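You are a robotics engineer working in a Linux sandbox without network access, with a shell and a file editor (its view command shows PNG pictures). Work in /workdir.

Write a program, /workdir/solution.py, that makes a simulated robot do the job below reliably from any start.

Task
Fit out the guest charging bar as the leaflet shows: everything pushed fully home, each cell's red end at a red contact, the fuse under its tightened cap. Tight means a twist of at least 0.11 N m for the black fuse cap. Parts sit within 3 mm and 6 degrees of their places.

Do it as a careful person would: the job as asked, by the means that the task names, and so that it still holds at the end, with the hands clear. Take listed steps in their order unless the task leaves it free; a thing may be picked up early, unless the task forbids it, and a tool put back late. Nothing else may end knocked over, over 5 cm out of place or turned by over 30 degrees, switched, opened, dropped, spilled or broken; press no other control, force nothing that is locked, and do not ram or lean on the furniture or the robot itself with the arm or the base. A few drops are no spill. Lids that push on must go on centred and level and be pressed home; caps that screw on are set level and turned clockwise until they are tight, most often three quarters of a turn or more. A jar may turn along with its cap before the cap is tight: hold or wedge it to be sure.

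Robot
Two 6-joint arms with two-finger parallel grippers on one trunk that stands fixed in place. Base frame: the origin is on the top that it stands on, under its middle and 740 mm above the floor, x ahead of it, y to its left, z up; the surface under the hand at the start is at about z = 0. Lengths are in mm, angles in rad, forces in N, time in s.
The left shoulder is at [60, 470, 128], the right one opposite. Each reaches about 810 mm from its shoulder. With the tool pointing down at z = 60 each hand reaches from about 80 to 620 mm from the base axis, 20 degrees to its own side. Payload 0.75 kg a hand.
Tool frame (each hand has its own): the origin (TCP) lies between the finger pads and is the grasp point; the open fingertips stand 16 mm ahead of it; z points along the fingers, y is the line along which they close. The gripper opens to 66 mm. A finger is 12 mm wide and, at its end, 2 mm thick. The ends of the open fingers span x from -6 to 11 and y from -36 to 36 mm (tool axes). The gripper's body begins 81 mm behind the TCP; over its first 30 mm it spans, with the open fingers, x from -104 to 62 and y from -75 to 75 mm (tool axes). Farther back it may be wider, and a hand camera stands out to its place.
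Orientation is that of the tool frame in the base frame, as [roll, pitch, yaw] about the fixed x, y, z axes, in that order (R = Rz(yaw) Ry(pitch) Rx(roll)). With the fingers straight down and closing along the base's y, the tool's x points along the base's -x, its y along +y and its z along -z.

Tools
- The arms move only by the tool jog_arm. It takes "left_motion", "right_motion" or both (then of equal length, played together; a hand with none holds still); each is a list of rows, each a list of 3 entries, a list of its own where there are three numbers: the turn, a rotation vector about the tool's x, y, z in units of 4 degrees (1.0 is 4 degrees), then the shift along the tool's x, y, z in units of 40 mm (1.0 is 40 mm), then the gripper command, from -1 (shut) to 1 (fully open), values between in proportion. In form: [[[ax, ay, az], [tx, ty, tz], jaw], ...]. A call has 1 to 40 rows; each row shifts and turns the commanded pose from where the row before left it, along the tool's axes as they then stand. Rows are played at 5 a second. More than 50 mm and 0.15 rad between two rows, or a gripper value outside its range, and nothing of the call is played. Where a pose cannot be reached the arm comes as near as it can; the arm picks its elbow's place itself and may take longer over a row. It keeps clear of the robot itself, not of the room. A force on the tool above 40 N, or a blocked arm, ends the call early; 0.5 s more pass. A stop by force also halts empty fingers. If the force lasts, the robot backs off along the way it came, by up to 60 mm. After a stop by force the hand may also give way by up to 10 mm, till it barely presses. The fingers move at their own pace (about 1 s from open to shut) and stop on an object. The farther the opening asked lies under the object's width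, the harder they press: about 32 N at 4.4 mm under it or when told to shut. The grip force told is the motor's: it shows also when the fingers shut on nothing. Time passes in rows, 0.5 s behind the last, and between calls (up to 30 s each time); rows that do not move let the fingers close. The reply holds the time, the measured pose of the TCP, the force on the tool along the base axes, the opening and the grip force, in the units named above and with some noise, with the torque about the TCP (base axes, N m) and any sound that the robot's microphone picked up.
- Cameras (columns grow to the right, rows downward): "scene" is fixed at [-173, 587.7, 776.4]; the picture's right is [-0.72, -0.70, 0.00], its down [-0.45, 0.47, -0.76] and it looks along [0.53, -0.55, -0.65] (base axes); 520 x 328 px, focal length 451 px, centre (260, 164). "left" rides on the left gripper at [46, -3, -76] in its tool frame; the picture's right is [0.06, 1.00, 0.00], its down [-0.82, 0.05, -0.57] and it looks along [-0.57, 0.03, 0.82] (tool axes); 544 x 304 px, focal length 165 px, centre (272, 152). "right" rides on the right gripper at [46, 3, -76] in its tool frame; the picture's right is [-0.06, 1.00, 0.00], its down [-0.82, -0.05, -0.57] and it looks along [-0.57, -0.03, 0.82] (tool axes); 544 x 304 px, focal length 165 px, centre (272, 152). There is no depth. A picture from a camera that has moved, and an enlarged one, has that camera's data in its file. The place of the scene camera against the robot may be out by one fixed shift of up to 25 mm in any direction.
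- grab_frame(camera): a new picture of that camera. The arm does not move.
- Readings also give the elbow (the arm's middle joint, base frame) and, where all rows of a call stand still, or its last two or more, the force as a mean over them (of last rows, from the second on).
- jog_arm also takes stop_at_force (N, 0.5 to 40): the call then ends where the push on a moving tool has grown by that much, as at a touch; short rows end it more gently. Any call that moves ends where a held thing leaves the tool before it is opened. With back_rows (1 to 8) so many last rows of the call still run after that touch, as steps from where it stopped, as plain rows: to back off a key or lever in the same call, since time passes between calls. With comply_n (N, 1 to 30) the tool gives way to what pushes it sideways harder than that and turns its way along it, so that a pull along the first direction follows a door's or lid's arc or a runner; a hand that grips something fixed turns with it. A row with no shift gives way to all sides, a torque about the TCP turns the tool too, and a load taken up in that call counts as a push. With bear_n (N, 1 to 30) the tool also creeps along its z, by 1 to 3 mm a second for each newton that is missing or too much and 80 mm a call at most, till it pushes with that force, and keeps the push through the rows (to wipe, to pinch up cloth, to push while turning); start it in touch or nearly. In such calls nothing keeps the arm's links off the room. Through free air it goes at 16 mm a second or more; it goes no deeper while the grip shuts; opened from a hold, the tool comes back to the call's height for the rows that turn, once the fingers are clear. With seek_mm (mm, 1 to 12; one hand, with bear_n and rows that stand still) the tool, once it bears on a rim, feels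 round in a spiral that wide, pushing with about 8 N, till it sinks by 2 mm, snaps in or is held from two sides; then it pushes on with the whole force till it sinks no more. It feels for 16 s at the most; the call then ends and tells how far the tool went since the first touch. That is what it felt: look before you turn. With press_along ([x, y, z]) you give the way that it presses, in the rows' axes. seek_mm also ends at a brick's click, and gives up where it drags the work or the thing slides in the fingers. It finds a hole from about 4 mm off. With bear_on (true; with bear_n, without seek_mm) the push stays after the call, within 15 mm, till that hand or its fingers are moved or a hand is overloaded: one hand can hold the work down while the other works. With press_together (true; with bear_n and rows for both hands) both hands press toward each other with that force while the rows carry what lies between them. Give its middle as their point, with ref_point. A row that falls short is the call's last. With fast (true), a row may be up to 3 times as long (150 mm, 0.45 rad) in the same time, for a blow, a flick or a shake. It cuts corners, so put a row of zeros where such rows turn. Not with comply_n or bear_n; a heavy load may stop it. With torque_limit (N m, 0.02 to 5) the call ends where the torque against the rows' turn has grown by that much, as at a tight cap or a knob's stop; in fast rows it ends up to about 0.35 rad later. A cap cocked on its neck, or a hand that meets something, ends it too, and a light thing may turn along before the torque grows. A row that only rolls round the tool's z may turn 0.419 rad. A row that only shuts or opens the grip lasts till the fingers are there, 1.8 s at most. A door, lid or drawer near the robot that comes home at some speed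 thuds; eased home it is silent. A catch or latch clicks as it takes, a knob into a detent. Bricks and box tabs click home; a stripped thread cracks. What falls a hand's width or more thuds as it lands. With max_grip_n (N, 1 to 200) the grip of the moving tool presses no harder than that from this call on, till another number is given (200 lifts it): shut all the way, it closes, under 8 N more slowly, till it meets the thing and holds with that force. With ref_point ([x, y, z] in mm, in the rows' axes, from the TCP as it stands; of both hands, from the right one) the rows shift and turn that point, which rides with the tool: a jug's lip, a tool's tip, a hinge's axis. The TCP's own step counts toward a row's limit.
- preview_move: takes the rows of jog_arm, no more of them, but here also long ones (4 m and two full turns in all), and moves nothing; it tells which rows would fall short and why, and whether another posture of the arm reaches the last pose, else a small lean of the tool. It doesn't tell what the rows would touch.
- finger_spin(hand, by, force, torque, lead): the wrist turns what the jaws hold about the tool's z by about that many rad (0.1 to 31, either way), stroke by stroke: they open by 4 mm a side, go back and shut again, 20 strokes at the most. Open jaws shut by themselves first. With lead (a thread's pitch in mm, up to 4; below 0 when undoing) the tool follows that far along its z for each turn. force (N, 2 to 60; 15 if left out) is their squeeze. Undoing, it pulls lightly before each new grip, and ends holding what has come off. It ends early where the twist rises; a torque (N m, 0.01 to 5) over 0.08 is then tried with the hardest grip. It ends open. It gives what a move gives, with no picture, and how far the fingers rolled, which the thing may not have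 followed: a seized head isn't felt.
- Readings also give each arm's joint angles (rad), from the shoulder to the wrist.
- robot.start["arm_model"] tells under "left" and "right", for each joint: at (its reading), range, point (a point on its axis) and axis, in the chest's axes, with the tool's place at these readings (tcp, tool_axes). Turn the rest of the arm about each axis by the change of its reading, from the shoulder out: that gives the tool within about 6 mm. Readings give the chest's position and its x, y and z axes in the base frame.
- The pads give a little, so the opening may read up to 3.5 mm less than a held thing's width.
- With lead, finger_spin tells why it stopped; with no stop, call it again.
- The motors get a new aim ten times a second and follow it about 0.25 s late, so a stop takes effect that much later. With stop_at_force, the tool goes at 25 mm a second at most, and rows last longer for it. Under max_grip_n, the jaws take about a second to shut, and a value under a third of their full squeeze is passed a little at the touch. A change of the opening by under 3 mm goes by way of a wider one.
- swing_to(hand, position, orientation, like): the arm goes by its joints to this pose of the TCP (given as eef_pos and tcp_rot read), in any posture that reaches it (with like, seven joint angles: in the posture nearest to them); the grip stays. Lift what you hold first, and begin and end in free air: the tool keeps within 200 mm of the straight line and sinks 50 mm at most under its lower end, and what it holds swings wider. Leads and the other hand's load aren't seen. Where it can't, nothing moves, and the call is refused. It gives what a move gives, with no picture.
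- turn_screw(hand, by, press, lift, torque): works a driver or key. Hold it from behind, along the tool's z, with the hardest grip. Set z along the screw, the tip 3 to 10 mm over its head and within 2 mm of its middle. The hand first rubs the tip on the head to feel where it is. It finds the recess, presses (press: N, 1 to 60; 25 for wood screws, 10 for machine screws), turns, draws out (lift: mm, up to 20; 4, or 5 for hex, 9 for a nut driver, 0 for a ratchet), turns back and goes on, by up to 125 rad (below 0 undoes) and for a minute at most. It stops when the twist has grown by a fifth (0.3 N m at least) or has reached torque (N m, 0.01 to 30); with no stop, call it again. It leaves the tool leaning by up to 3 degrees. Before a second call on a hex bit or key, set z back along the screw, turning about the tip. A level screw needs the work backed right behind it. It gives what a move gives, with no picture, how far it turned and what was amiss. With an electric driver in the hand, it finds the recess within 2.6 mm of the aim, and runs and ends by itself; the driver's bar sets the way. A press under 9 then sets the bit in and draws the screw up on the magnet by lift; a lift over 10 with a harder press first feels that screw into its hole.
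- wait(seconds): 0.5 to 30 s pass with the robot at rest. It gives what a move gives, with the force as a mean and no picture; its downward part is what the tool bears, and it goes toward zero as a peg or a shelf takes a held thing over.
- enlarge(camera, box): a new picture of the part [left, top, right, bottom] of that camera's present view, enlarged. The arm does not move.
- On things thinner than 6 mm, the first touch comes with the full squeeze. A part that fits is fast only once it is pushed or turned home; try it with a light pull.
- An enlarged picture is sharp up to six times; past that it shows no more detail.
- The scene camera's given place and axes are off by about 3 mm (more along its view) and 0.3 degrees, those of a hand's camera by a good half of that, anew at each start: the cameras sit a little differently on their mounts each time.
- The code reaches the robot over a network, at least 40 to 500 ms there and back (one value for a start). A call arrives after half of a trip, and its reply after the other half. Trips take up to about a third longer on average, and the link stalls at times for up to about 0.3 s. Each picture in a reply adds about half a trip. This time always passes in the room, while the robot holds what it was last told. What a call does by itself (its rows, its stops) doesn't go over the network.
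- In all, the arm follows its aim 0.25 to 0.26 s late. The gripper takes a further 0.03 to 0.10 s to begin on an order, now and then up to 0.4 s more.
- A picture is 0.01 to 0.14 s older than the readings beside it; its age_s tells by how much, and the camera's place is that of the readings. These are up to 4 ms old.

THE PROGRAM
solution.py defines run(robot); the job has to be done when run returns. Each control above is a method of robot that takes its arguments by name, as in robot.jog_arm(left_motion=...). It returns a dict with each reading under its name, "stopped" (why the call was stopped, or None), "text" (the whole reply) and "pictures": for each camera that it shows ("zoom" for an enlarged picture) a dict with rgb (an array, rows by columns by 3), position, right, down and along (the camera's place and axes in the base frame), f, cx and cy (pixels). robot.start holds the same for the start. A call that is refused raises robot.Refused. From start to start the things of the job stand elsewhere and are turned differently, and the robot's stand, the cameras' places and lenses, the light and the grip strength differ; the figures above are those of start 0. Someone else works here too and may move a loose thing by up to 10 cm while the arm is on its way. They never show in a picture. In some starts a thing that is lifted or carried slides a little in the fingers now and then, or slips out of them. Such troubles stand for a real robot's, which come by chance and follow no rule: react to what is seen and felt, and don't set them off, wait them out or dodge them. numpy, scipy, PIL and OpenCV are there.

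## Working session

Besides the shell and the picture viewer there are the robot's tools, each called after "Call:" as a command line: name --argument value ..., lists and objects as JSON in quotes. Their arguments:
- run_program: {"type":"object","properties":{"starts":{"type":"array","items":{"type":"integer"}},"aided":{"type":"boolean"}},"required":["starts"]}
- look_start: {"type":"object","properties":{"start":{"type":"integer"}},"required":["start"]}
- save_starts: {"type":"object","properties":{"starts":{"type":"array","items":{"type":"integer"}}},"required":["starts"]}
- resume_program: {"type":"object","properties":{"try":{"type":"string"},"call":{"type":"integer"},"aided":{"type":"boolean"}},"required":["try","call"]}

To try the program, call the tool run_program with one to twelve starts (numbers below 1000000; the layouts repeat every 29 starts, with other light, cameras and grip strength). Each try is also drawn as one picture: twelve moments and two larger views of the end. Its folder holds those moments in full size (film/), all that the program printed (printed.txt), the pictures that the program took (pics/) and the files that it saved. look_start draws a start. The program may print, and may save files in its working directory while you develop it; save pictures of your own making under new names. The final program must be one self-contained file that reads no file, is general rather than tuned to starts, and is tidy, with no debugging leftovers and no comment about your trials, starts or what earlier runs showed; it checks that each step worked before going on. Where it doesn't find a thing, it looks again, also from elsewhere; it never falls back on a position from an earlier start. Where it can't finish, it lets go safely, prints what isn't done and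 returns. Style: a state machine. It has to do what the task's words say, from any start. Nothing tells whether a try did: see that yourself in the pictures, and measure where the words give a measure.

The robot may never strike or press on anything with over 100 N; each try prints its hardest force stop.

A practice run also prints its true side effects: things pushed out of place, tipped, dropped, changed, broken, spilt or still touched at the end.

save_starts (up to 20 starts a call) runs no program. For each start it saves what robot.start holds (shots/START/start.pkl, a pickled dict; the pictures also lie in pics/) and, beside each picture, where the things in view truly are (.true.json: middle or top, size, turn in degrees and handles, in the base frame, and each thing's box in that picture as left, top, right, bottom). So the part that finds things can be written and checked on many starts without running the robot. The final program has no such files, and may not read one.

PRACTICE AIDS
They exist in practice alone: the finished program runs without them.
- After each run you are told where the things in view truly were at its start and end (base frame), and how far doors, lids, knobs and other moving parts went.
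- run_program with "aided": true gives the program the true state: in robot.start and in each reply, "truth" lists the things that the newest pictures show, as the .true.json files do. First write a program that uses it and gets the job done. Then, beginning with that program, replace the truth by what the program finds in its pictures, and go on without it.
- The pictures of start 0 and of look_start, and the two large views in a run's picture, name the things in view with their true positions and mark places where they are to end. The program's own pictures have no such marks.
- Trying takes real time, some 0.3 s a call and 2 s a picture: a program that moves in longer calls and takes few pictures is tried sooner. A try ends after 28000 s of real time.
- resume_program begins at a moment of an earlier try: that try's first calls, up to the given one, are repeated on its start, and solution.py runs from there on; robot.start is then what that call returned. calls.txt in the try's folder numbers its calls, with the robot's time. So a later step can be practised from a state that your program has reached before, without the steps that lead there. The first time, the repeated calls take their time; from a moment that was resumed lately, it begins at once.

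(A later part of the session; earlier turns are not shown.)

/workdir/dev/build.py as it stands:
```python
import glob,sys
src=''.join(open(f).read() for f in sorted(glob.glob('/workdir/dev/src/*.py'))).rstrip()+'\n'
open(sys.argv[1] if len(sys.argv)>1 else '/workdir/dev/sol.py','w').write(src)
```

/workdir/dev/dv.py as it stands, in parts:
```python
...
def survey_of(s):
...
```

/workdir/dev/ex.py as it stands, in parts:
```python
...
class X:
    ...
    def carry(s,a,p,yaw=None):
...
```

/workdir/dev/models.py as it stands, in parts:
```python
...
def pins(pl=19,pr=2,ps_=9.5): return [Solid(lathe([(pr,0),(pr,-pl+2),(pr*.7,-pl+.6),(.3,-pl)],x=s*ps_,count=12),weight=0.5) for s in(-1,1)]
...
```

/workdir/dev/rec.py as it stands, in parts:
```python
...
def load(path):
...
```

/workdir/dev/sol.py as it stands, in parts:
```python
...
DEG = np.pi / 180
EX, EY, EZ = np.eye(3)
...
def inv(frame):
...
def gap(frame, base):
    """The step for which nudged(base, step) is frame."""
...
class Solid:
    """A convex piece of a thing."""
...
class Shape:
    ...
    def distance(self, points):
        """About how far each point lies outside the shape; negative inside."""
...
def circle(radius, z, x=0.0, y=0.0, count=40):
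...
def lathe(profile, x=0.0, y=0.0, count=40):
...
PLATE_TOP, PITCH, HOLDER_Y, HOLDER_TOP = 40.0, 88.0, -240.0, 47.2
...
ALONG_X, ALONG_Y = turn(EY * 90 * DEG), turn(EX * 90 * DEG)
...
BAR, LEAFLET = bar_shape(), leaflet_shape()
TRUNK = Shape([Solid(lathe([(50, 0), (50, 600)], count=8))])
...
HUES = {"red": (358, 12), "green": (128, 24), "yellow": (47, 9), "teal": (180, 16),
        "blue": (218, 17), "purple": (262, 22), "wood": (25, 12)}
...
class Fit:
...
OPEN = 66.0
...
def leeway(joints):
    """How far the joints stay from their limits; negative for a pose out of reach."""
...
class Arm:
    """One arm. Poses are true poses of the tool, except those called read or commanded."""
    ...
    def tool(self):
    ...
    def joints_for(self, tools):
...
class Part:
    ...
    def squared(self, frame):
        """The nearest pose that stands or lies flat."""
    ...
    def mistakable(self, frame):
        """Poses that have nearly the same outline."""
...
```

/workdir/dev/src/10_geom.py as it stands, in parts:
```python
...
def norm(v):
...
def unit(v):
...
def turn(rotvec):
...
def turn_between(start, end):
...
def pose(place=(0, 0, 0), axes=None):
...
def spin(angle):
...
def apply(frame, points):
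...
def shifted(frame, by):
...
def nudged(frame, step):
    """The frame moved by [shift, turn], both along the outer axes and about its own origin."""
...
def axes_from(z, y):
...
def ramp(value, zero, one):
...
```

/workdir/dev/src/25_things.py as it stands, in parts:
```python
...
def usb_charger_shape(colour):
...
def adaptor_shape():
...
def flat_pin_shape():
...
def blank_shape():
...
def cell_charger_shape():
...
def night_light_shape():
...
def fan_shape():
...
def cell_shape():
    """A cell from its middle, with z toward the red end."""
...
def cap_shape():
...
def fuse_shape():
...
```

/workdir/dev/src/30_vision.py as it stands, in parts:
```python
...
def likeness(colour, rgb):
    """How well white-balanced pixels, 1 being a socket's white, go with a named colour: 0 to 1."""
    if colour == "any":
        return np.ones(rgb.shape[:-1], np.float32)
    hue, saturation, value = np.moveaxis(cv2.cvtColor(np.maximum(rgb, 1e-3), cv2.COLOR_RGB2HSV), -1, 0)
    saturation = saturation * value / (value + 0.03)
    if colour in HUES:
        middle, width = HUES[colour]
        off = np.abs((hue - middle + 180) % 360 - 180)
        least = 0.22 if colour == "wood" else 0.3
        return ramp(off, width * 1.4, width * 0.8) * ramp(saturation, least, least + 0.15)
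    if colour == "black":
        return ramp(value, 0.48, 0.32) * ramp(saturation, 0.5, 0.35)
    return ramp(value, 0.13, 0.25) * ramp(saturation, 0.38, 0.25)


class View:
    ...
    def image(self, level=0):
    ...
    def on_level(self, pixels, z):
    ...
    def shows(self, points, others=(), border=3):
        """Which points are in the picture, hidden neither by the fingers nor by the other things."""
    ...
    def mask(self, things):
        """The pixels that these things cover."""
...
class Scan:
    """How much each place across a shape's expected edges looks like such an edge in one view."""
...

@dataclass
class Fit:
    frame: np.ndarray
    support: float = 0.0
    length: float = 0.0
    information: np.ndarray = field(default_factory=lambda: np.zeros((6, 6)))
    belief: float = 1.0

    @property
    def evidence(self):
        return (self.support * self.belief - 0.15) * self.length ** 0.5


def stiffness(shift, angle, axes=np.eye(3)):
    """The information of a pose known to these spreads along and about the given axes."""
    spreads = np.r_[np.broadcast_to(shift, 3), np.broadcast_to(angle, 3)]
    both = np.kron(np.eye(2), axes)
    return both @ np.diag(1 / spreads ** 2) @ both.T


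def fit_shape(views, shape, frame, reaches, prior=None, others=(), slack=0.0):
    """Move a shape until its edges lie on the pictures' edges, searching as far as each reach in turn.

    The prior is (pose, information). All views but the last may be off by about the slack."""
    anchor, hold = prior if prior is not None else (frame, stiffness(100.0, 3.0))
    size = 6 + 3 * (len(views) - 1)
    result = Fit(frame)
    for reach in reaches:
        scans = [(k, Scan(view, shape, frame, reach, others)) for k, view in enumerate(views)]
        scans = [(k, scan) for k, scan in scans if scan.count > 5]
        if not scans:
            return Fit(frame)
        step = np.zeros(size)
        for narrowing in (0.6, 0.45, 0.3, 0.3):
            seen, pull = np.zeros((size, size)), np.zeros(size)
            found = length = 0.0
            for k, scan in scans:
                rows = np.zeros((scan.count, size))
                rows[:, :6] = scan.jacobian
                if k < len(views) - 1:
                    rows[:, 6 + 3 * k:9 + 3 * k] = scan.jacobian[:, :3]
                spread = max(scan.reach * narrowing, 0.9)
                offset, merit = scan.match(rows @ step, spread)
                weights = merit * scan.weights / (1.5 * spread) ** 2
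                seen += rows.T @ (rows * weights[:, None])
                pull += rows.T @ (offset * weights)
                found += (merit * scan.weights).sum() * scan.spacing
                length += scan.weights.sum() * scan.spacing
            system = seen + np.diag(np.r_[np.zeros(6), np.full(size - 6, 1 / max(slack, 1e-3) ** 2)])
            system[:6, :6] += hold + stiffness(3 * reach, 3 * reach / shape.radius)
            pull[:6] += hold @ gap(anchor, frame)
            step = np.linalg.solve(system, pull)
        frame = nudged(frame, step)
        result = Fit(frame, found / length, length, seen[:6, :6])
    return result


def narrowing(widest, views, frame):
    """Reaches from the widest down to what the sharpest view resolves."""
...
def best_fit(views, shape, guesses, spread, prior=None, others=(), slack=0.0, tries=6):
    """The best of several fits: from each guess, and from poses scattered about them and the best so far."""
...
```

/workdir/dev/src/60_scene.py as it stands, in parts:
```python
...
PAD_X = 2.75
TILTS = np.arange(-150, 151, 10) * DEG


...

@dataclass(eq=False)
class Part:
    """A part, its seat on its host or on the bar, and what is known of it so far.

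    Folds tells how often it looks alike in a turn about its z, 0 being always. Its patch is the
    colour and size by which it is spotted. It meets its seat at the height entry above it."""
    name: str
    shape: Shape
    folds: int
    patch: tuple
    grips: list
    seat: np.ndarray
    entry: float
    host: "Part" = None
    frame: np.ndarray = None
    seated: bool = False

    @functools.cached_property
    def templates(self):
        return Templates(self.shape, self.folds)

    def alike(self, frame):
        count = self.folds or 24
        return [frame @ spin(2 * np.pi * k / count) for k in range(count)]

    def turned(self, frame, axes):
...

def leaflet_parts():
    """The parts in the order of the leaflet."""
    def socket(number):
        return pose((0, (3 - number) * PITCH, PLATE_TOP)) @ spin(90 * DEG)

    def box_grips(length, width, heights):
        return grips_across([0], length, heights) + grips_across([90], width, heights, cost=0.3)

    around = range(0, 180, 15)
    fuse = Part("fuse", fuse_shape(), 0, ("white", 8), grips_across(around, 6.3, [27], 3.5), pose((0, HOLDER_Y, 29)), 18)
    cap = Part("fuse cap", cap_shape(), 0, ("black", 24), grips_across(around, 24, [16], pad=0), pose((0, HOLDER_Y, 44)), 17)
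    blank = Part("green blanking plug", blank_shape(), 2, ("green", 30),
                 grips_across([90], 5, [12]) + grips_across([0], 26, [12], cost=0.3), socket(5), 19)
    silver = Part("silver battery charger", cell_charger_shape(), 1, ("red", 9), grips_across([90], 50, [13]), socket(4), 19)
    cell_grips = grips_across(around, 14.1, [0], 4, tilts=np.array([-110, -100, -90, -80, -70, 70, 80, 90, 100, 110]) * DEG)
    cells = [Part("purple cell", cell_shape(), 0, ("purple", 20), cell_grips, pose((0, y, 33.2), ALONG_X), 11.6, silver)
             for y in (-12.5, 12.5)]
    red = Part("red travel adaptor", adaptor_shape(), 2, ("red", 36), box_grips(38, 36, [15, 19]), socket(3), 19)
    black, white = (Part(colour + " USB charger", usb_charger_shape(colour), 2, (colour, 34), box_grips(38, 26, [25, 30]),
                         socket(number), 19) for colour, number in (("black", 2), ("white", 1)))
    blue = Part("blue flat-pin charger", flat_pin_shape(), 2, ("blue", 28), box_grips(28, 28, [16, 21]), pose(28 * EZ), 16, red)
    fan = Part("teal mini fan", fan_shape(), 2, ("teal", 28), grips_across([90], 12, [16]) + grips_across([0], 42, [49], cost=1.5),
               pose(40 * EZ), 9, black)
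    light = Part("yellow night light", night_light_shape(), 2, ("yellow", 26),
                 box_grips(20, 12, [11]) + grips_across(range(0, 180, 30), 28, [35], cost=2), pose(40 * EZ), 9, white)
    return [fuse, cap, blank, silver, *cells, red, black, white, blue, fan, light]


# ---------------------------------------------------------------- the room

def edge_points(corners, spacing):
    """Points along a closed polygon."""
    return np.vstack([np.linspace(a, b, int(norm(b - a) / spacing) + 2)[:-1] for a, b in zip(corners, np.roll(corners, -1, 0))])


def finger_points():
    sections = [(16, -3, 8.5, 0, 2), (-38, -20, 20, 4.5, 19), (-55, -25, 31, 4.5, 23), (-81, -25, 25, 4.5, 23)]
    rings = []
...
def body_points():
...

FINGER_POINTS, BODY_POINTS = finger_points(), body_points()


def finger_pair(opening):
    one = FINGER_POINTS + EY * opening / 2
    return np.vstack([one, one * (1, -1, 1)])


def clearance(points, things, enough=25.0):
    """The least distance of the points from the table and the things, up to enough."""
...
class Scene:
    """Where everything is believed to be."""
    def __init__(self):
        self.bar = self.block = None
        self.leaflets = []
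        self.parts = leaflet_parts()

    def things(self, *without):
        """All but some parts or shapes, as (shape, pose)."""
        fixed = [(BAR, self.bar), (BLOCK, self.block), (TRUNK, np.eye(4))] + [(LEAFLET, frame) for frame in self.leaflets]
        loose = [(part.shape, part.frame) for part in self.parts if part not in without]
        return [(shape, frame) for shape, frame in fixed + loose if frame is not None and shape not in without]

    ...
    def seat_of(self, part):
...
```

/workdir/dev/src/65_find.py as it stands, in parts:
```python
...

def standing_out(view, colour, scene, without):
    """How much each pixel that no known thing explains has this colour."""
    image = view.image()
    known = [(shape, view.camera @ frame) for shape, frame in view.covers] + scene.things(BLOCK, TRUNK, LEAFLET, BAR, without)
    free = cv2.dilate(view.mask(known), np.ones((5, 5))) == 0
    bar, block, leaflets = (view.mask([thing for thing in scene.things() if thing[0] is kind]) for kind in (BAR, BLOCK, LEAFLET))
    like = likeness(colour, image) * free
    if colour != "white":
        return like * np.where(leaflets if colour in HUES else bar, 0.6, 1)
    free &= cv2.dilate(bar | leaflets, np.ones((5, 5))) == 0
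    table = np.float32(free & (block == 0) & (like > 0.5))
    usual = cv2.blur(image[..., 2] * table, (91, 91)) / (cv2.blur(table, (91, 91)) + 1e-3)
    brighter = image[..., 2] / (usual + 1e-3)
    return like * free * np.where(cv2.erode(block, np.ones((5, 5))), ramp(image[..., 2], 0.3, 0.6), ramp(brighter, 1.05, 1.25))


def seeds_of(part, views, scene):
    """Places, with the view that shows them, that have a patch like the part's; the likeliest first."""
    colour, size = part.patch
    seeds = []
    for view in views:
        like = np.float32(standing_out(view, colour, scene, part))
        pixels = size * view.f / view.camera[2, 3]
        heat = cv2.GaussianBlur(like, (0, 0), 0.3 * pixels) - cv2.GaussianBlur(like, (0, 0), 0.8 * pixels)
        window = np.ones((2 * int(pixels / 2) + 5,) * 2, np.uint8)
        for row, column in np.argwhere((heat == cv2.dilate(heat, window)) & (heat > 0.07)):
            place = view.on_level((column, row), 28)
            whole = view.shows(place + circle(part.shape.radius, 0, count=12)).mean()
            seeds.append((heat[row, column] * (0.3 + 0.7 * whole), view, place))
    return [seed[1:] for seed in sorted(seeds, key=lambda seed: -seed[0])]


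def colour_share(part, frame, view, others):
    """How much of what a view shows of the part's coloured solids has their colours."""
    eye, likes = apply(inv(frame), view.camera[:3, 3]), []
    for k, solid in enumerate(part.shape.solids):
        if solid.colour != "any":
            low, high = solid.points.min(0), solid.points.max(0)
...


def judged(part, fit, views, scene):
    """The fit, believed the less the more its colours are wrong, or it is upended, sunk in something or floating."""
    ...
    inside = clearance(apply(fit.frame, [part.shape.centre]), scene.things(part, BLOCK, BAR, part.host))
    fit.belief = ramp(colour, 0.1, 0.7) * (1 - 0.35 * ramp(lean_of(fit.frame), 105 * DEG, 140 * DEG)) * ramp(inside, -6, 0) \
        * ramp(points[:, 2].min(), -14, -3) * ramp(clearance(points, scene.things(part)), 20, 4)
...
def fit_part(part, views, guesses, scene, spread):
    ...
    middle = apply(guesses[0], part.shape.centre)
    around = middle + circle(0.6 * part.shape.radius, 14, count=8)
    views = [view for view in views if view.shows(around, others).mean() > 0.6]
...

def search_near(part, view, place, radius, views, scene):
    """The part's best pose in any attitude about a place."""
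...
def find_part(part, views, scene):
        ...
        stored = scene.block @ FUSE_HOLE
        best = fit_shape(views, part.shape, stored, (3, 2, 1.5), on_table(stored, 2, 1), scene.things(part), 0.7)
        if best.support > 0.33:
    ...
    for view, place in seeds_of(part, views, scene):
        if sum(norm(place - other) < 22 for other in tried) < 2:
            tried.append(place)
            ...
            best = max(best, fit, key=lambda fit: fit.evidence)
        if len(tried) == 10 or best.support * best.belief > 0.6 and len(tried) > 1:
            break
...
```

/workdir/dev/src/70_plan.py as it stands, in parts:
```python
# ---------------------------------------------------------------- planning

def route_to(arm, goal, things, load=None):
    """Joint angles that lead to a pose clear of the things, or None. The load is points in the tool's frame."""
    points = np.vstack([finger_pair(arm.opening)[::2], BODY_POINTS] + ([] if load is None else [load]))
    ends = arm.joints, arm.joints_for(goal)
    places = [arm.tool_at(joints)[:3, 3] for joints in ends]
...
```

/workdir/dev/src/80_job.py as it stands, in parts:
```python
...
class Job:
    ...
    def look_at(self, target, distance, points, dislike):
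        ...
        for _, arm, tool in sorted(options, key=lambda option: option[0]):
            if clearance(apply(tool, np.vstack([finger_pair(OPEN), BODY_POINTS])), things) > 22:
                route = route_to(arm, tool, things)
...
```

View /tmp/m.jpg

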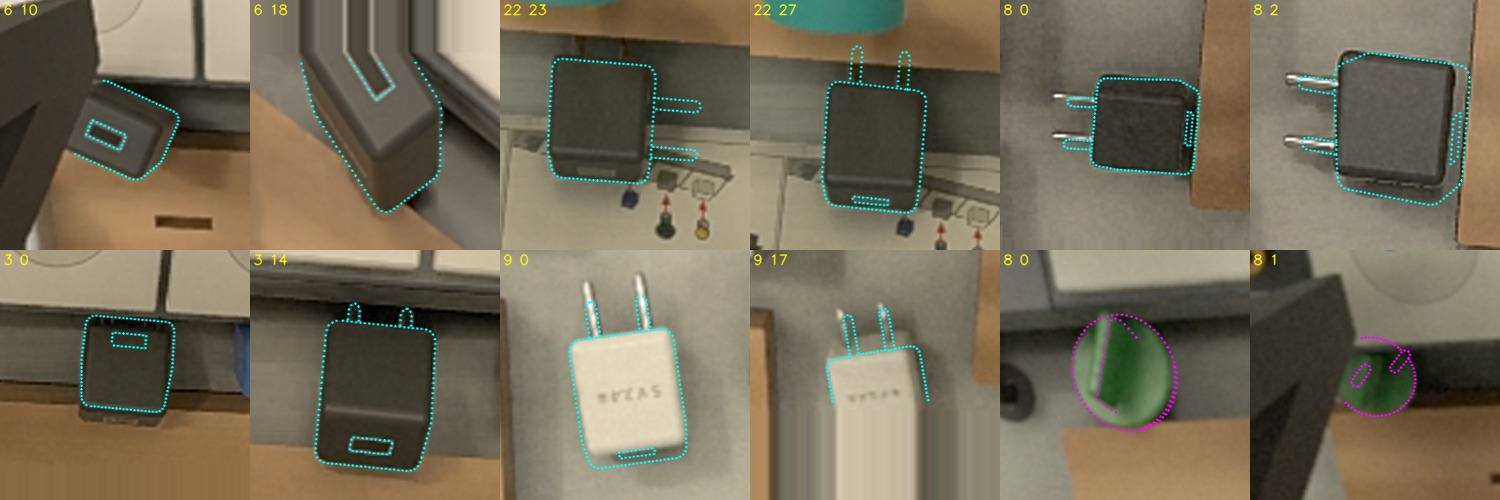

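```bash
cd /workdir/dev; python3 - <<'E'
p='src/65_find.py'; s=open(p).read()
s=s.replace('''    if colour != "white":
        return like * np.where(leaflets if colour in HUES else bar, 0.6, 1)
''','''    if colour == "black":
        return like * ramp(image.max(-1), 0.5, 0.15) * np.where(bar, 0.6, 1)
    if colour != "white":
        return like * np.where(leaflets, 0.6, 1)
''')
a=s.index('def seeds_of'); b=s.index('def colour_share')
s=s[:a]+'''def blobs(image, size):
    """The round bright patches of about this size in pixels, as (strength, pixel)."""
    smooth = cv2.GaussianBlur(np.float32(image), (0, 0), 0.38 * size) * (0.38 * size) ** 2 / 2
    xx, xy, yy = (cv2.Sobel(smooth, -1, order, 2 - order) for order in (2, 1, 0))
    heat = -(xx + yy) / 2 - np.hypot((xx - yy) / 2, xy)
    peaks = (heat == cv2.dilate(heat, np.ones((2 * int(size / 2) + 5,) * 2, np.uint8))) & (heat > 0.06)
    return [(heat[row, column], (column, row)) for row, column in np.argwhere(peaks)]


def seeds_of(part, views, scene):
    """Places, with the view that shows them, that have a patch like the part's; the likeliest first."""
    colour, size = part.patch
    seeds = []
    for view in views:
        for strength, pixel in blobs(standing_out(view, colour, scene, part), size * view.f / (view.camera[2, 3] - 28)):
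            place = view.on_level(pixel, 28)
            if norm((place[0] - 60, abs(place[1]) - 470)) > 130:
                whole = view.shows(place + circle(part.shape.radius, 0, count=12)).mean()
                seeds.append((strength * (0.3 + 0.7 * whole), view, place))
    return [seed[1:] for seed in sorted(seeds, key=lambda seed: -seed[0])]


'''+s[b:]
s=s.replace("ramp(colour, 0.1, 0.7)","ramp(colour, 0.1, 0.55)")
a=s.index('    around = middle + circle'); b=s.index('def search_near')
s=s[:a]+'''    around = apply(guesses[0], part.shape.solids[0].points)
    shown = [view.shows(around, others).mean() for view in views]
    views = [view for view, share in zip(views, shown) if share > max(0.6 * max(shown), 0.2)]
    views = sorted(views, key=lambda view: view.f / norm(view.camera[:3, 3] - middle))[-3:]
    if not views:
        return Fit(guesses[0])

    def best_of(starts, reach, lean, fits=()):
        fits = [*fits, *(judged(part, fit_shape(views, part.shape, start, narrowing(reach, views, start),
                                                (start, stiffness(20, (lean, lean, 0.5))), others, 0.7), views, scene)
                         for start in starts)]
        return max(fits, key=lambda fit: fit.evidence)

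    best = best_of(guesses, spread, 0.5)
    best = best_of([part.squared(guess) for guess in guesses], spread, 0.003, [best])
    best = best_of(part.mistakable(best.frame), 6, 0.3, [best])
    better = judged(part, best_fit(views, part.shape, [best.frame], 6, None, others, 0.7), views, scene)
    best = max(best, better, key=lambda fit: fit.evidence)
    square = best_of([part.squared(best.frame)], 6, 0.002)
    return square if square.evidence > 0.9 * best.evidence else best


'''+s[b:]
s=s.replace("if sum(norm(place - other) < 22 for other in tried) < 2:","if sum(norm(place - other) < 22 for other in tried) < (3 if norm(place - best.frame[:3, 3]) < 45 else 1):").replace("len(tried) == 10","len(tried) == 12")
open(p,'w').write(s)
E
python3 build.py; sed -i 's/e>8 or/e>10 or/' t_find.py
(python3 t_find.py 0 1 2 3 4 6 8 9 > /tmp/a.txt & python3 t_find.py 5 7 13 22 10 11 12 > /tmp/b.txt; wait); cat /tmp/a.txt /tmp/b.txt | python3 -c "
import sys
for l in sys.stdin:
    f=l.strip().split('|'); print(f[0].split(':')[0],[x for x in f[1:] if 'BAD' in x or float(x[4:].split()[0])<(.34 if 'purp' in x else .45)],f[-1].split()[-1])"
```

```text
0 [] 28s
1 [] 24s
2 ['fuse 0.32 399 BAD(t98) '] 27s
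3 ['gree 0.37 5 '] 20s
4 [] 24s
6 ['purp 0.30 3 '] 27s
8 ['gree 0.25 4 ', 'fuse 0.36 2 35s'] 35s
9 ['fuse 0.41 5 41s'] 41s
5 [] 21s
7 [] 25s
13 ['red  0.66 12 BAD(t71) ', 'gree 0.75 10 BAD(t36) '] 25s
22 [] 26s
10 [] 30s
11 ['fuse 0.42 2 31s'] 31s
12 ['whit 0.48 298 BAD(t-37) '] 33s
```

```bash
cd /workdir/dev
python3 - <<'E'
p='src/30_vision.py'; s=open(p).read()
s=s.replace('''    result = Fit(frame)
    for reach in reaches:
        scans = [(k, Scan(view, shape, frame, reach, others)) for k, view in enumerate(views)]''','''    result, slips, tether = Fit(frame), np.zeros((len(views), 3)), 1 / max(slack, 1e-3) ** 2
    for reach in reaches:
        scans = [(k, Scan(view, shape, shifted(frame, slips[k]), reach, others)) for k, view in enumerate(views)]''')
s=s.replace("for narrowing in (0.6, 0.45, 0.3, 0.3):","for share in (0.6, 0.45, 0.3, 0.3):").replace("scan.reach * narrowing, 0.9","scan.reach * share, 0.9")
s=s.replace("np.full(size - 6, 1 / max(slack, 1e-3) ** 2)])","np.full(size - 6, tether)])")
s=s.replace("""            pull[:6] += hold @ gap(anchor, frame)
""","""            pull += np.r_[hold @ gap(anchor, frame), -tether * slips[:-1].ravel()]
""")
s=s.replace("""        frame = nudged(frame, step)
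        result""","""        frame = nudged(frame, step)
        slips[:-1] += step[6:].reshape(-1, 3)
        result""")
open(p,'w').write(s)

p='src/65_find.py'; s=open(p).read()
s=s.replace("others, 0.7)","others, 1.0)").replace("scene.things(part), 0.7)","scene.things(part), 1.0)")
s=s.replace('''def standing_out(''','''def find_clutter(views, scene):
    """Large coloured things that belong to other jobs, each as a low prism."""
    clutter = []
    for view in views:
        image = view.image(1)
        coloured = (image.min(-1) < 0.62 * image.max(-1)) & (image.max(-1) > 0.3)
        strange = np.uint8(coloured & (cv2.dilate(view.mask(scene.things(TRUNK)), np.ones((13, 13))) == 0))
        strange = cv2.morphologyEx(strange, cv2.MORPH_OPEN, np.ones((5, 5)))
        for contour in cv2.findContours(strange, cv2.RETR_EXTERNAL, cv2.CHAIN_APPROX_SIMPLE)[0]:
            outline = np.float32(view.on_level(cv2.convexHull(contour)[:, 0], 14)[:, :2])
            if cv2.contourArea(outline) > 4500:
                corners = cv2.approxPolyDP(outline, 3, True)[:, 0]
                clutter.append(Shape([Solid(np.array([(x, y, z) for x, y in corners for z in (0, 34)], float))]))
    return clutter


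def standing_out(''')
open(p,'w').write(s)

p='src/60_scene.py'; s=open(p).read()
a=s.index('@dataclass\nclass Grip'); b=s.index('@dataclass(eq=False)\nclass Part')
s=s[:a]+'''@dataclass
class Grip:
    """The tool's pose in a part's frame, the width between the fingers, and how little it is liked.

    Only a grip across the part's z can seat it."""
    tool: np.ndarray
    width: float
    cost: float

    @property
    def across(self):
        return abs(self.tool[2, 1]) < 0.5

    @property
    def tilt(self):
        """The fingers' angle to the part's z; positive with the camera on the side of the pins."""
        return np.arctan2(-self.tool[2, 0], -self.tool[2, 2])


def grips_across(bearings, width, height, beyond=6.0, cost=0.0, tilts=range(-130, 131, 10), pad=PAD_X):
    """Grips that close on a point of the part's z axis, with the fingertips reaching somewhat beyond it."""
    grips = []
    for bearing, side, tilt in itertools.product(bearings, (1, -1), tilts):
        closing = turn(EZ * bearing * DEG) @ EX * side
        axes = axes_from(turn(-closing * tilt * DEG) @ -EZ, closing)
        grips.append(Grip(pose(height * EZ, axes) @ pose((-pad, 0, beyond - 16)), width, cost))
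    return grips


def grips_lengthwise(shape, beyond):
    """Grips from end to end, to get a part out of a narrow place."""
    return [Grip(pose(shape.centre, axes_from(way, side * EZ)) @ pose((-PAD_X, 0, beyond - 16)), shape.high[2] - shape.low[2], 1.0)
            for way in circle(1, 0, count=36) for side in (1, -1)]


'''+s[b:]
s=s.replace("TILTS = np.arange(-150, 151, 10) * DEG\n","AROUND = range(0, 180, 15)\n")
a=s.index('    """A part, its seat on its host'); b=s.index('    @functools.cached_property')
s=s[:a]+'''    """A part, its seat on its host or on the bar, and what is known of it so far."""
    name: str
    shape: Shape
    folds: int                  # how often it looks alike in a turn about its z; 0 is always
    patch: tuple                # the colour and size by which it is spotted
    grips: list
    rests: list                 # the ways up, in its own axes, in which it can be set on the table
    seat: np.ndarray
    entry: float                # its height over the seat where the two first meet
    host: "Part" = None
    fitting: str = "plug"
    best_tilt: float = 0.0      # the grip's tilt that shows the camera best how it meets its seat
    frame: np.ndarray = None
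    seated: bool = False
    setbacks: int = 0

    def __post_init__(self):
        self.grips = [grip for grip in self.grips
                      if self.shape.distance(apply(grip.tool, both_fingers(INNER_FACE, grip.width))).min() > 0]

'''+s[b:]
a=s.index('def leaflet_parts'); b=s.index('# ---------------------------------------------------------------- the room')
s=s[:a]+'''def leaflet_parts():
    """The parts in the order of the leaflet."""
    def socket(number):
        return pose((0, (3 - number) * PITCH, PLATE_TOP)) @ spin(90 * DEG)

    def box_grips(length, width, heights, beyond=6.0):
        return [grip for k, height in enumerate(heights) for bearing, size, cost in ((0, length, 0), (90, width, 0.2))
                for grip in grips_across([bearing], size, height, beyond, cost + 0.2 * k)]

    fuse_grips = grips_across(AROUND, 6.3, 27, 3.5, tilts=range(-40, 41, 10)) \\
        + grips_across(AROUND, 6.3, 23, -1.8, 1.0, (-50, 50)) + grips_across(AROUND, 6.3, 16, 2.3, 1.0, (-90, 90))
    fuse = Part("fuse", fuse_shape(), 0, ("white", 9), fuse_grips, [EX], pose((0, HOLDER_Y, 29)), 18, fitting="drop")
    cap_grips = grips_across(AROUND, 24, 16, tilts=[0], pad=0) \\
        + grips_across(AROUND, 24, 13, 4, 0.5, (-135, -90, -45, -30, -15, 15, 30, 45, 90, 135))
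    cap = Part("fuse cap", cap_shape(), 0, ("black", 24), cap_grips, [EZ, EX], pose((0, HOLDER_Y, 40)), 21, fitting="screw")
    blank = Part("green blanking plug", blank_shape(), 2, ("green", 30),
                 grips_across([90], 5, 12) + grips_across([0], 26, 12, cost=0.3), [EZ], socket(5), 19)
    silver = Part("silver battery charger", cell_charger_shape(), 1, ("red", 9), grips_across([90], 50, 13), [EZ], socket(4), 19)
    cell_grips = grips_across(AROUND, 14.4, 0, 4, tilts=(-120, -105, -90, -75, -60, 60, 75, 90, 105, 120)) \\
        + grips_lengthwise(cell_shape(), 3)
    cells = [Part("purple cell", cell_shape(), 0, ("purple", 20), cell_grips, [EX], pose((0, y, 33.2), ALONG_X), 11.6, silver, "cell")
             for y in (-12.5, 12.5)]
    red = Part("red travel adaptor", adaptor_shape(), 2, ("red", 36), box_grips(38, 36, (15, 20)), [EX, EY, EZ], socket(3), 19)
    black, white = (Part(colour + " USB charger", usb_charger_shape(colour), 2, (colour, 34), box_grips(38, 26, (22, 30)),
                         [EX, EY], socket(number), 19) for colour, number in (("black", 2), ("white", 1)))
    blue = Part("blue flat-pin charger", flat_pin_shape(), 2, ("blue", 28), box_grips(28, 28, (16, 22)), [EX, EY],
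                pose(28 * EZ), 16, red, best_tilt=20 * DEG)
    fan = Part("teal mini fan", fan_shape(), 2, ("teal", 28),
               grips_across([90], 12, 16) + grips_across([0], 20, 11, 3) + grips_across([0], 42, 49, 3, 1.5), [EY],
               pose(40 * EZ), 9, black, best_tilt=35 * DEG)
    light = Part("yellow night light", night_light_shape(), 2, ("yellow", 26),
                 box_grips(20, 12, (10,), 3) + grips_across(range(0, 180, 30), 28, 35.5, 5, 0.8), [unit((0, 1, 0.26))],
                 pose(40 * EZ), 9, white, best_tilt=35 * DEG)
    return [fuse, cap, blank, silver, *cells, red, black, white, blue, fan, light]


'''+s[b:]
s=s.replace('''def finger_pair(opening):
    one = FINGER_POINTS + EY * opening / 2
    return np.vstack([one, one * (1, -1, 1)])
''','''def both_fingers(points, opening):
    one = points + EY * opening / 2
    return np.vstack([one, one * (1, -1, 1)])
''')
s=s.replace("FINGER_POINTS, BODY_POINTS = finger_points(), body_points()\n","""FINGER_POINTS, BODY_POINTS = finger_points(), body_points()
INNER_FACE = np.array([(x, 0.2 + 0.03 * back, 16 - back) for back in range(0, 55, 3)
                       for x in np.linspace(-3 - 0.33 * back, 8.5 + 0.23 * back, 7)])
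""")
s=s.replace("        self.leaflets = []\n","        self.leaflets, self.clutter = [], []\n")
s=s.replace('''        loose = [(part.shape''','''        fixed += [(shape, np.eye(4)) for shape in self.clutter]
        loose = [(part.shape''')
open(p,'w').write(s)

p='src/70_plan.py'; s=open(p).read()
s=s.replace("finger_pair(arm.opening)[::2]","both_fingers(FINGER_POINTS[::2], arm.opening)")
s=s.rstrip()+'''


def reach_cost(arm, tools, lift):
    """How awkward it is for an arm to be at these poses, over them and behind them; infinite out of reach."""
    raised = tools.copy()
    raised[..., 2, 3] += lift
    least = np.min([leeway(arm.joints_for(poses)) for poses in (tools, raised, tools @ pose(-BACK * EZ))], axis=0)
    return np.where(least > 0.04, 1.5 * ramp(least, 0.3, 0.04) ** 2, np.inf)


def room_cost(tool, width, things):
    """How cramped the hand is as it comes to a grip or leaves it, and how wide it should open for that."""
    body = clearance(apply(tool, np.vstack([BODY_POINTS, BODY_POINTS[::3] - BACK * EZ])), things)
    if body < 5:
        return np.inf, OPEN
    best = (np.inf, OPEN)
    for opening in sorted({min(width + extra, OPEN) for extra in (16, 10, 6)}, reverse=True):
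        points = both_fingers(FINGER_POINTS, opening)
        path = np.vstack([points] + [points[points[:, 2] > 10] - back * EZ for back in (8, 16, 26, 38)])
        room = clearance(apply(tool, path), things, 5)
        if room > -0.5:
            best = min(best, (3 * ramp(room, 4.5, -0.5) ** 2 + 0.8 * ramp(opening - width, 16, 6) ** 2, opening))
        if room > 4.5 or room < -8:
            break
    return best[0] + 1.5 * ramp(body, 20, 5) ** 2, best[1]


def seating_cost(part, grip, tool):
    """How poorly a grip, with the tool so posed at the seat, serves to seat the part."""
    slant = np.arccos(np.clip(-tool[2, 2], -1, 1))
    if not grip.across or slant > {"screw": 1, "cell": 31}.get(part.fitting, 81) * DEG:
        return np.inf
    if part.fitting == "cell":
        return (slant / (30 * DEG)) ** 2 + 20 * abs(tool[2, 1])
    return ((grip.tilt - part.best_tilt) / (45 * DEG)) ** 2


def resting_places(part, scene):
    """Poses, with their cost, in which a part can be set on the free table to be gripped anew."""
    places = []
    for y, up, yaw in itertools.product((-230, -140, -50, 50, 140, 230), part.rests, range(0, 360, 30)):
        frame = spin(yaw * DEG) @ pose(axes=turn_between(up, EZ)) @ pose(-part.shape.centre)
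        frame = shifted(frame, (scene.bar[0, 3] - 112, y, -apply(frame, part.shape.points)[:, 2].min()))
        places.append((frame, 4.0 if up is EZ and part.folds else 2.5))
    things = scene.things(part, BAR, TRUNK)
    return [(frame, cost) for frame, cost in places
            if clearance(apply(frame, part.shape.centre) * (1, 1, 0) + lathe([(20, 13), (50, 13)], count=12), things) > 12]


@dataclass
class Leg:
    """One carry: by which arm and grip, and to which pose of the part."""
    arm: Arm
    grip: Grip
    goal: np.ndarray
    seats: bool


class Planner:
    """Finds the cheapest way to a part's seat, if need be with the part set down and gripped anew on the way."""

    def __init__(self, part, scene, arms):
        self.part, self.scene, self.arms, self.things = part, scene, arms, scene.things(part)
        self.tools = np.array([grip.tool for grip in part.grips])
        self.alike = np.unique([self.kind_of(grip) for grip in part.grips], axis=0, return_inverse=True)[1].ravel()
        self.frames, self.tolls, self.costs, self.checked = [], [], [], set()

    def kind_of(self, grip):
        """What is the same for grips that the part's symmetry turns into each other."""
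        closing = grip.tool[0, 1 if grip.across else 2] + 1j * grip.tool[1, 1 if grip.across else 2]
        bearing = closing ** self.part.folds
        return np.round(np.r_[grip.tool[2], grip.width, bearing.real, bearing.imag] + 1e-4, 2) + 0.0

    def add_place(self, frame, toll, lift):
        tools = frame @ self.tools
        slant = np.arccos(np.clip(-tools[:, 2, 2], -1, 1))
        low = (tools[:, 2, :3] @ BODY_POINTS.T).min(1) + tools[:, 2, 3]
        usable = (low > 5) & (slant < 85 * DEG)
        costs = np.full((len(self.arms), len(tools)), np.inf)
        if usable.any():
            costs[:, usable] = [reach_cost(arm, tools[usable], lift) for arm in self.arms]
        self.frames.append(frame)
        self.tolls.append(toll)
        self.costs.append(costs + 0.4 * (slant / (45 * DEG)) ** 2 + [grip.cost / 2 for grip in self.part.grips])

    def check(self, place, k):
        """Add the cost of the room that a grip has at a place. Returns whether that was known already."""
        if (place, k) in self.checked:
            return True
        self.checked.add((place, k))
        self.costs[place][:, k] += room_cost(self.frames[place] @ self.tools[k], self.part.grips[k].width, self.things)[0]
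        return False

    def cheapest(self):
        """The cost and the carries, as (arm, place, grip, place, grip), of the way from place 0 to place 1."""
        order = np.argsort(self.alike, kind="stable")
        firsts = np.searchsorted(self.alike[order], np.arange(self.alike.max() + 1))
        kinds = np.minimum.reduceat(np.array(self.costs)[..., order], firsts, axis=2).reshape(len(self.frames), -1)
        onward, stops = [kinds[1]], []
        for _ in range(2):
            stops.append(kinds + ((kinds + onward[-1]).min(1) + self.tolls)[:, None])
            onward.append(np.minimum(kinds[1], stops[-1].min(0)))
        place, carries = 0, []
        total = (kinds[0] + onward[-1]).min()
        while place != 1 and total < np.inf:
            rest = onward.pop()
            choice = (kinds[place] + rest).argmin()
            goal = 1 if rest[choice] == kinds[1, choice] else stops[len(onward) - 1][:, choice].argmin()
            side, kind = divmod(choice, len(firsts))
            taken, left = (np.where(self.alike == kind, self.costs[end][side], np.inf).argmin() for end in (place, goal))
            carries.append((side, place, taken, goal, left))
            place = goal
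        return total, carries

    def solve(self):
        while True:
            total, carries = self.cheapest()
            if all([self.check(*end) for carry in carries for end in (carry[1:3], carry[3:5])]):
                return total, carries

    def first_leg(self):
        part, seat = self.part, self.scene.seat_of(self.part)
        self.add_place(part.frame, np.inf, LIFT)
        self.add_place(seat, np.inf, part.entry + HOVER)
        self.costs[1] += [seating_cost(part, grip, seat @ grip.tool) for grip in part.grips]
        total, carries = self.solve()
        if total > 4:
            for place in (0, 1):
                for k in np.flatnonzero(self.costs[place].min(0) < np.inf):
                    self.check(place, k)
            for frame, toll in resting_places(part, self.scene):
                self.add_place(frame, toll, LIFT)
            total, carries = self.solve()
        if not carries:
            return None
        side, _, taken, goal, left = carries[0]
        return Leg(self.arms[side], part.grips[taken], self.frames[goal] @ self.tools[left] @ inv(self.tools[taken]), goal == 1)


'''
s=s.replace('''planning

''','''planning

BACK, LIFT, HOVER = 80.0, 45.0, 30.0


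''',1)
open(p,'w').write(s)
p='src/80_job.py'; s=open(p).read()
s=s.replace("finger_pair(OPEN)","both_fingers(FINGER_POINTS, OPEN)")
open(p,'w').write(s)
E
python3 build.py
cat > t_plan.py <<'E'
from dv import *
class Fake: pass
for s in map(int,sys.argv[1:]):
    D,V=survey_of(s); sc=Scene(); sc.bar,sc.block,sc.leaflets,F=pickle.load(open(f'/tmp/scene{s}.pkl','rb'))
    sc.clutter=find_clutter([v for v in V if v.tag=='survey'],sc)
    r=Fake(); r.start=D['start']; arms=[Arm(r,h) for h in ('left','right')]
    for a in arms: a.offsets,a.stand,a.mount,a.white=D['arms'][a.side]
    for p,f in zip(sc.parts,F): p.frame=f
    line=f'{s} c{len(sc.clutter)}:'; t0=time.time()
    for p in sc.parts:
        if p.frame is not None:
            t=time.time(); P=Planner(p,sc,arms); leg=P.first_leg(); tot,c=P.cheapest(); t=time.time()-t
            if tot>2.6 or t>3: line+=f' | {p.name[:6]} {tot:.1f} '+'>'.join(f"{'LR'[x[0]]}w{p.grips[x[2]].width:.0f}t{p.grips[x[2]].tilt/DEG:.0f}" for x in c)+(f' {t:.0f}s' if t>2 else '')
        p.frame=sc.seat_of(p)
    print(line,f'[{time.time()-t0:.0f}s]',flush=True)
E
python3 -c "
from dv import *
for p in leaflet_parts()[2:]:
    W={}
    for g in p.grips: W.setdefault(round(g.width),set()).add(round(g.tilt/DEG))
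    print(p.name,len(p.grips),{w:(sorted(t) if len(t)<20 else len(t)) for w,t in W.items()})
"
(python3 t_plan.py 0 1 2 3 4 6 8 9 > /tmp/a.txt & python3 t_plan.py 5 7 13 22 10 11 12 > /tmp/b.txt; wait); cat /tmp/a.txt /tmp/b.txt
```

```text
green blanking plug 68 {5: [-70, -60, -50, -40, -30, -20, -10, 0, 10, 20, 30, 40, 50, 60, 70, 80], 26: [-80, -70, -60, -50, -40, -30, -20, -10, 0, 10, 20, 30, 40, 50, 60, 70, 80, 90]}
silver battery charger 54 {50: 27}
purple cell 312 {14: [-120, -105, -90, -75, -60, 60, 75, 90, 105, 120], 50: [-180]}
purple cell 312 {14: [-120, -105, -90, -75, -60, 60, 75, 90, 105, 120], 50: [-180]}
red travel adaptor 216 {38: 27, 36: 27}
black USB charger 216 {38: 27, 26: 27}
white USB charger 216 {38: 27, 26: 27}
blue flat-pin charger 216 {28: 27}
teal mini fan 142 {12: 27, 20: [-130, -120, -110, -100, -90, -80, -70, -60, -50, 60, 70, 80, 90, 100, 110, 120, 130], 42: 27}
yellow night light 366 {20: [-130, -120, -110, -100, -90, -80, -70, -60, 60, 70, 80, 90, 100, 110, 120, 130], 12: [-130, -120, -110, -100, -90, -80, -70, 80, 90, 100, 110, 120, 130], 28: 27}
0 c7: | green  6.0 Lw26t60>Rw5t-0 | black  4.8 Lw26t-100>Lw26t-30 [1s]
1 c5: | white  2.9 Lw38t-60 [0s]
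2 c8: | fuse c inf  | silver 2.7 Rw50t-0 | purple inf  | black  4.7 Lw38t90>Lw38t-40 [1s]
3 c7: | white  4.1 Lw38t60 [0s]
4 c7: | white  4.1 Lw38t90>Lw38t-40 [1s]
6 c6: | white  3.8 Lw38t-60 [0s]
8 c6: | black  5.7 Lw38t90>Lw38t-30 [1s]
9 c7: | black  4.8 Lw38t-90>Lw38t-40 | white  3.5 Lw38t-50 | blue f 5.3 Rw28t-70>Rw28t50 [1s]
5 c7: | black  3.4 Lw38t-60 | white  3.9 Lw38t-60 | yellow 3.6 Lw12t80 [0s]
7 c7: | fuse c 4.0 Rw24t-15>Rw24t-0 | yellow inf  [1s]
13 c8: | white  inf  | blue f 5.1 Rw28t90>Rw28t-40 [1s]
22 c8: | green  6.5 Rw26t70 [0s]
10 c6: | white  4.1 Lw38t-90>Lw38t-40 [1s]
11 c7: | white  3.9 Lw38t70 [0s]
12 c7: | green  2.8 Rw26t-50 | black  4.8 Lw38t-90>Lw38t-40 [1s]
```

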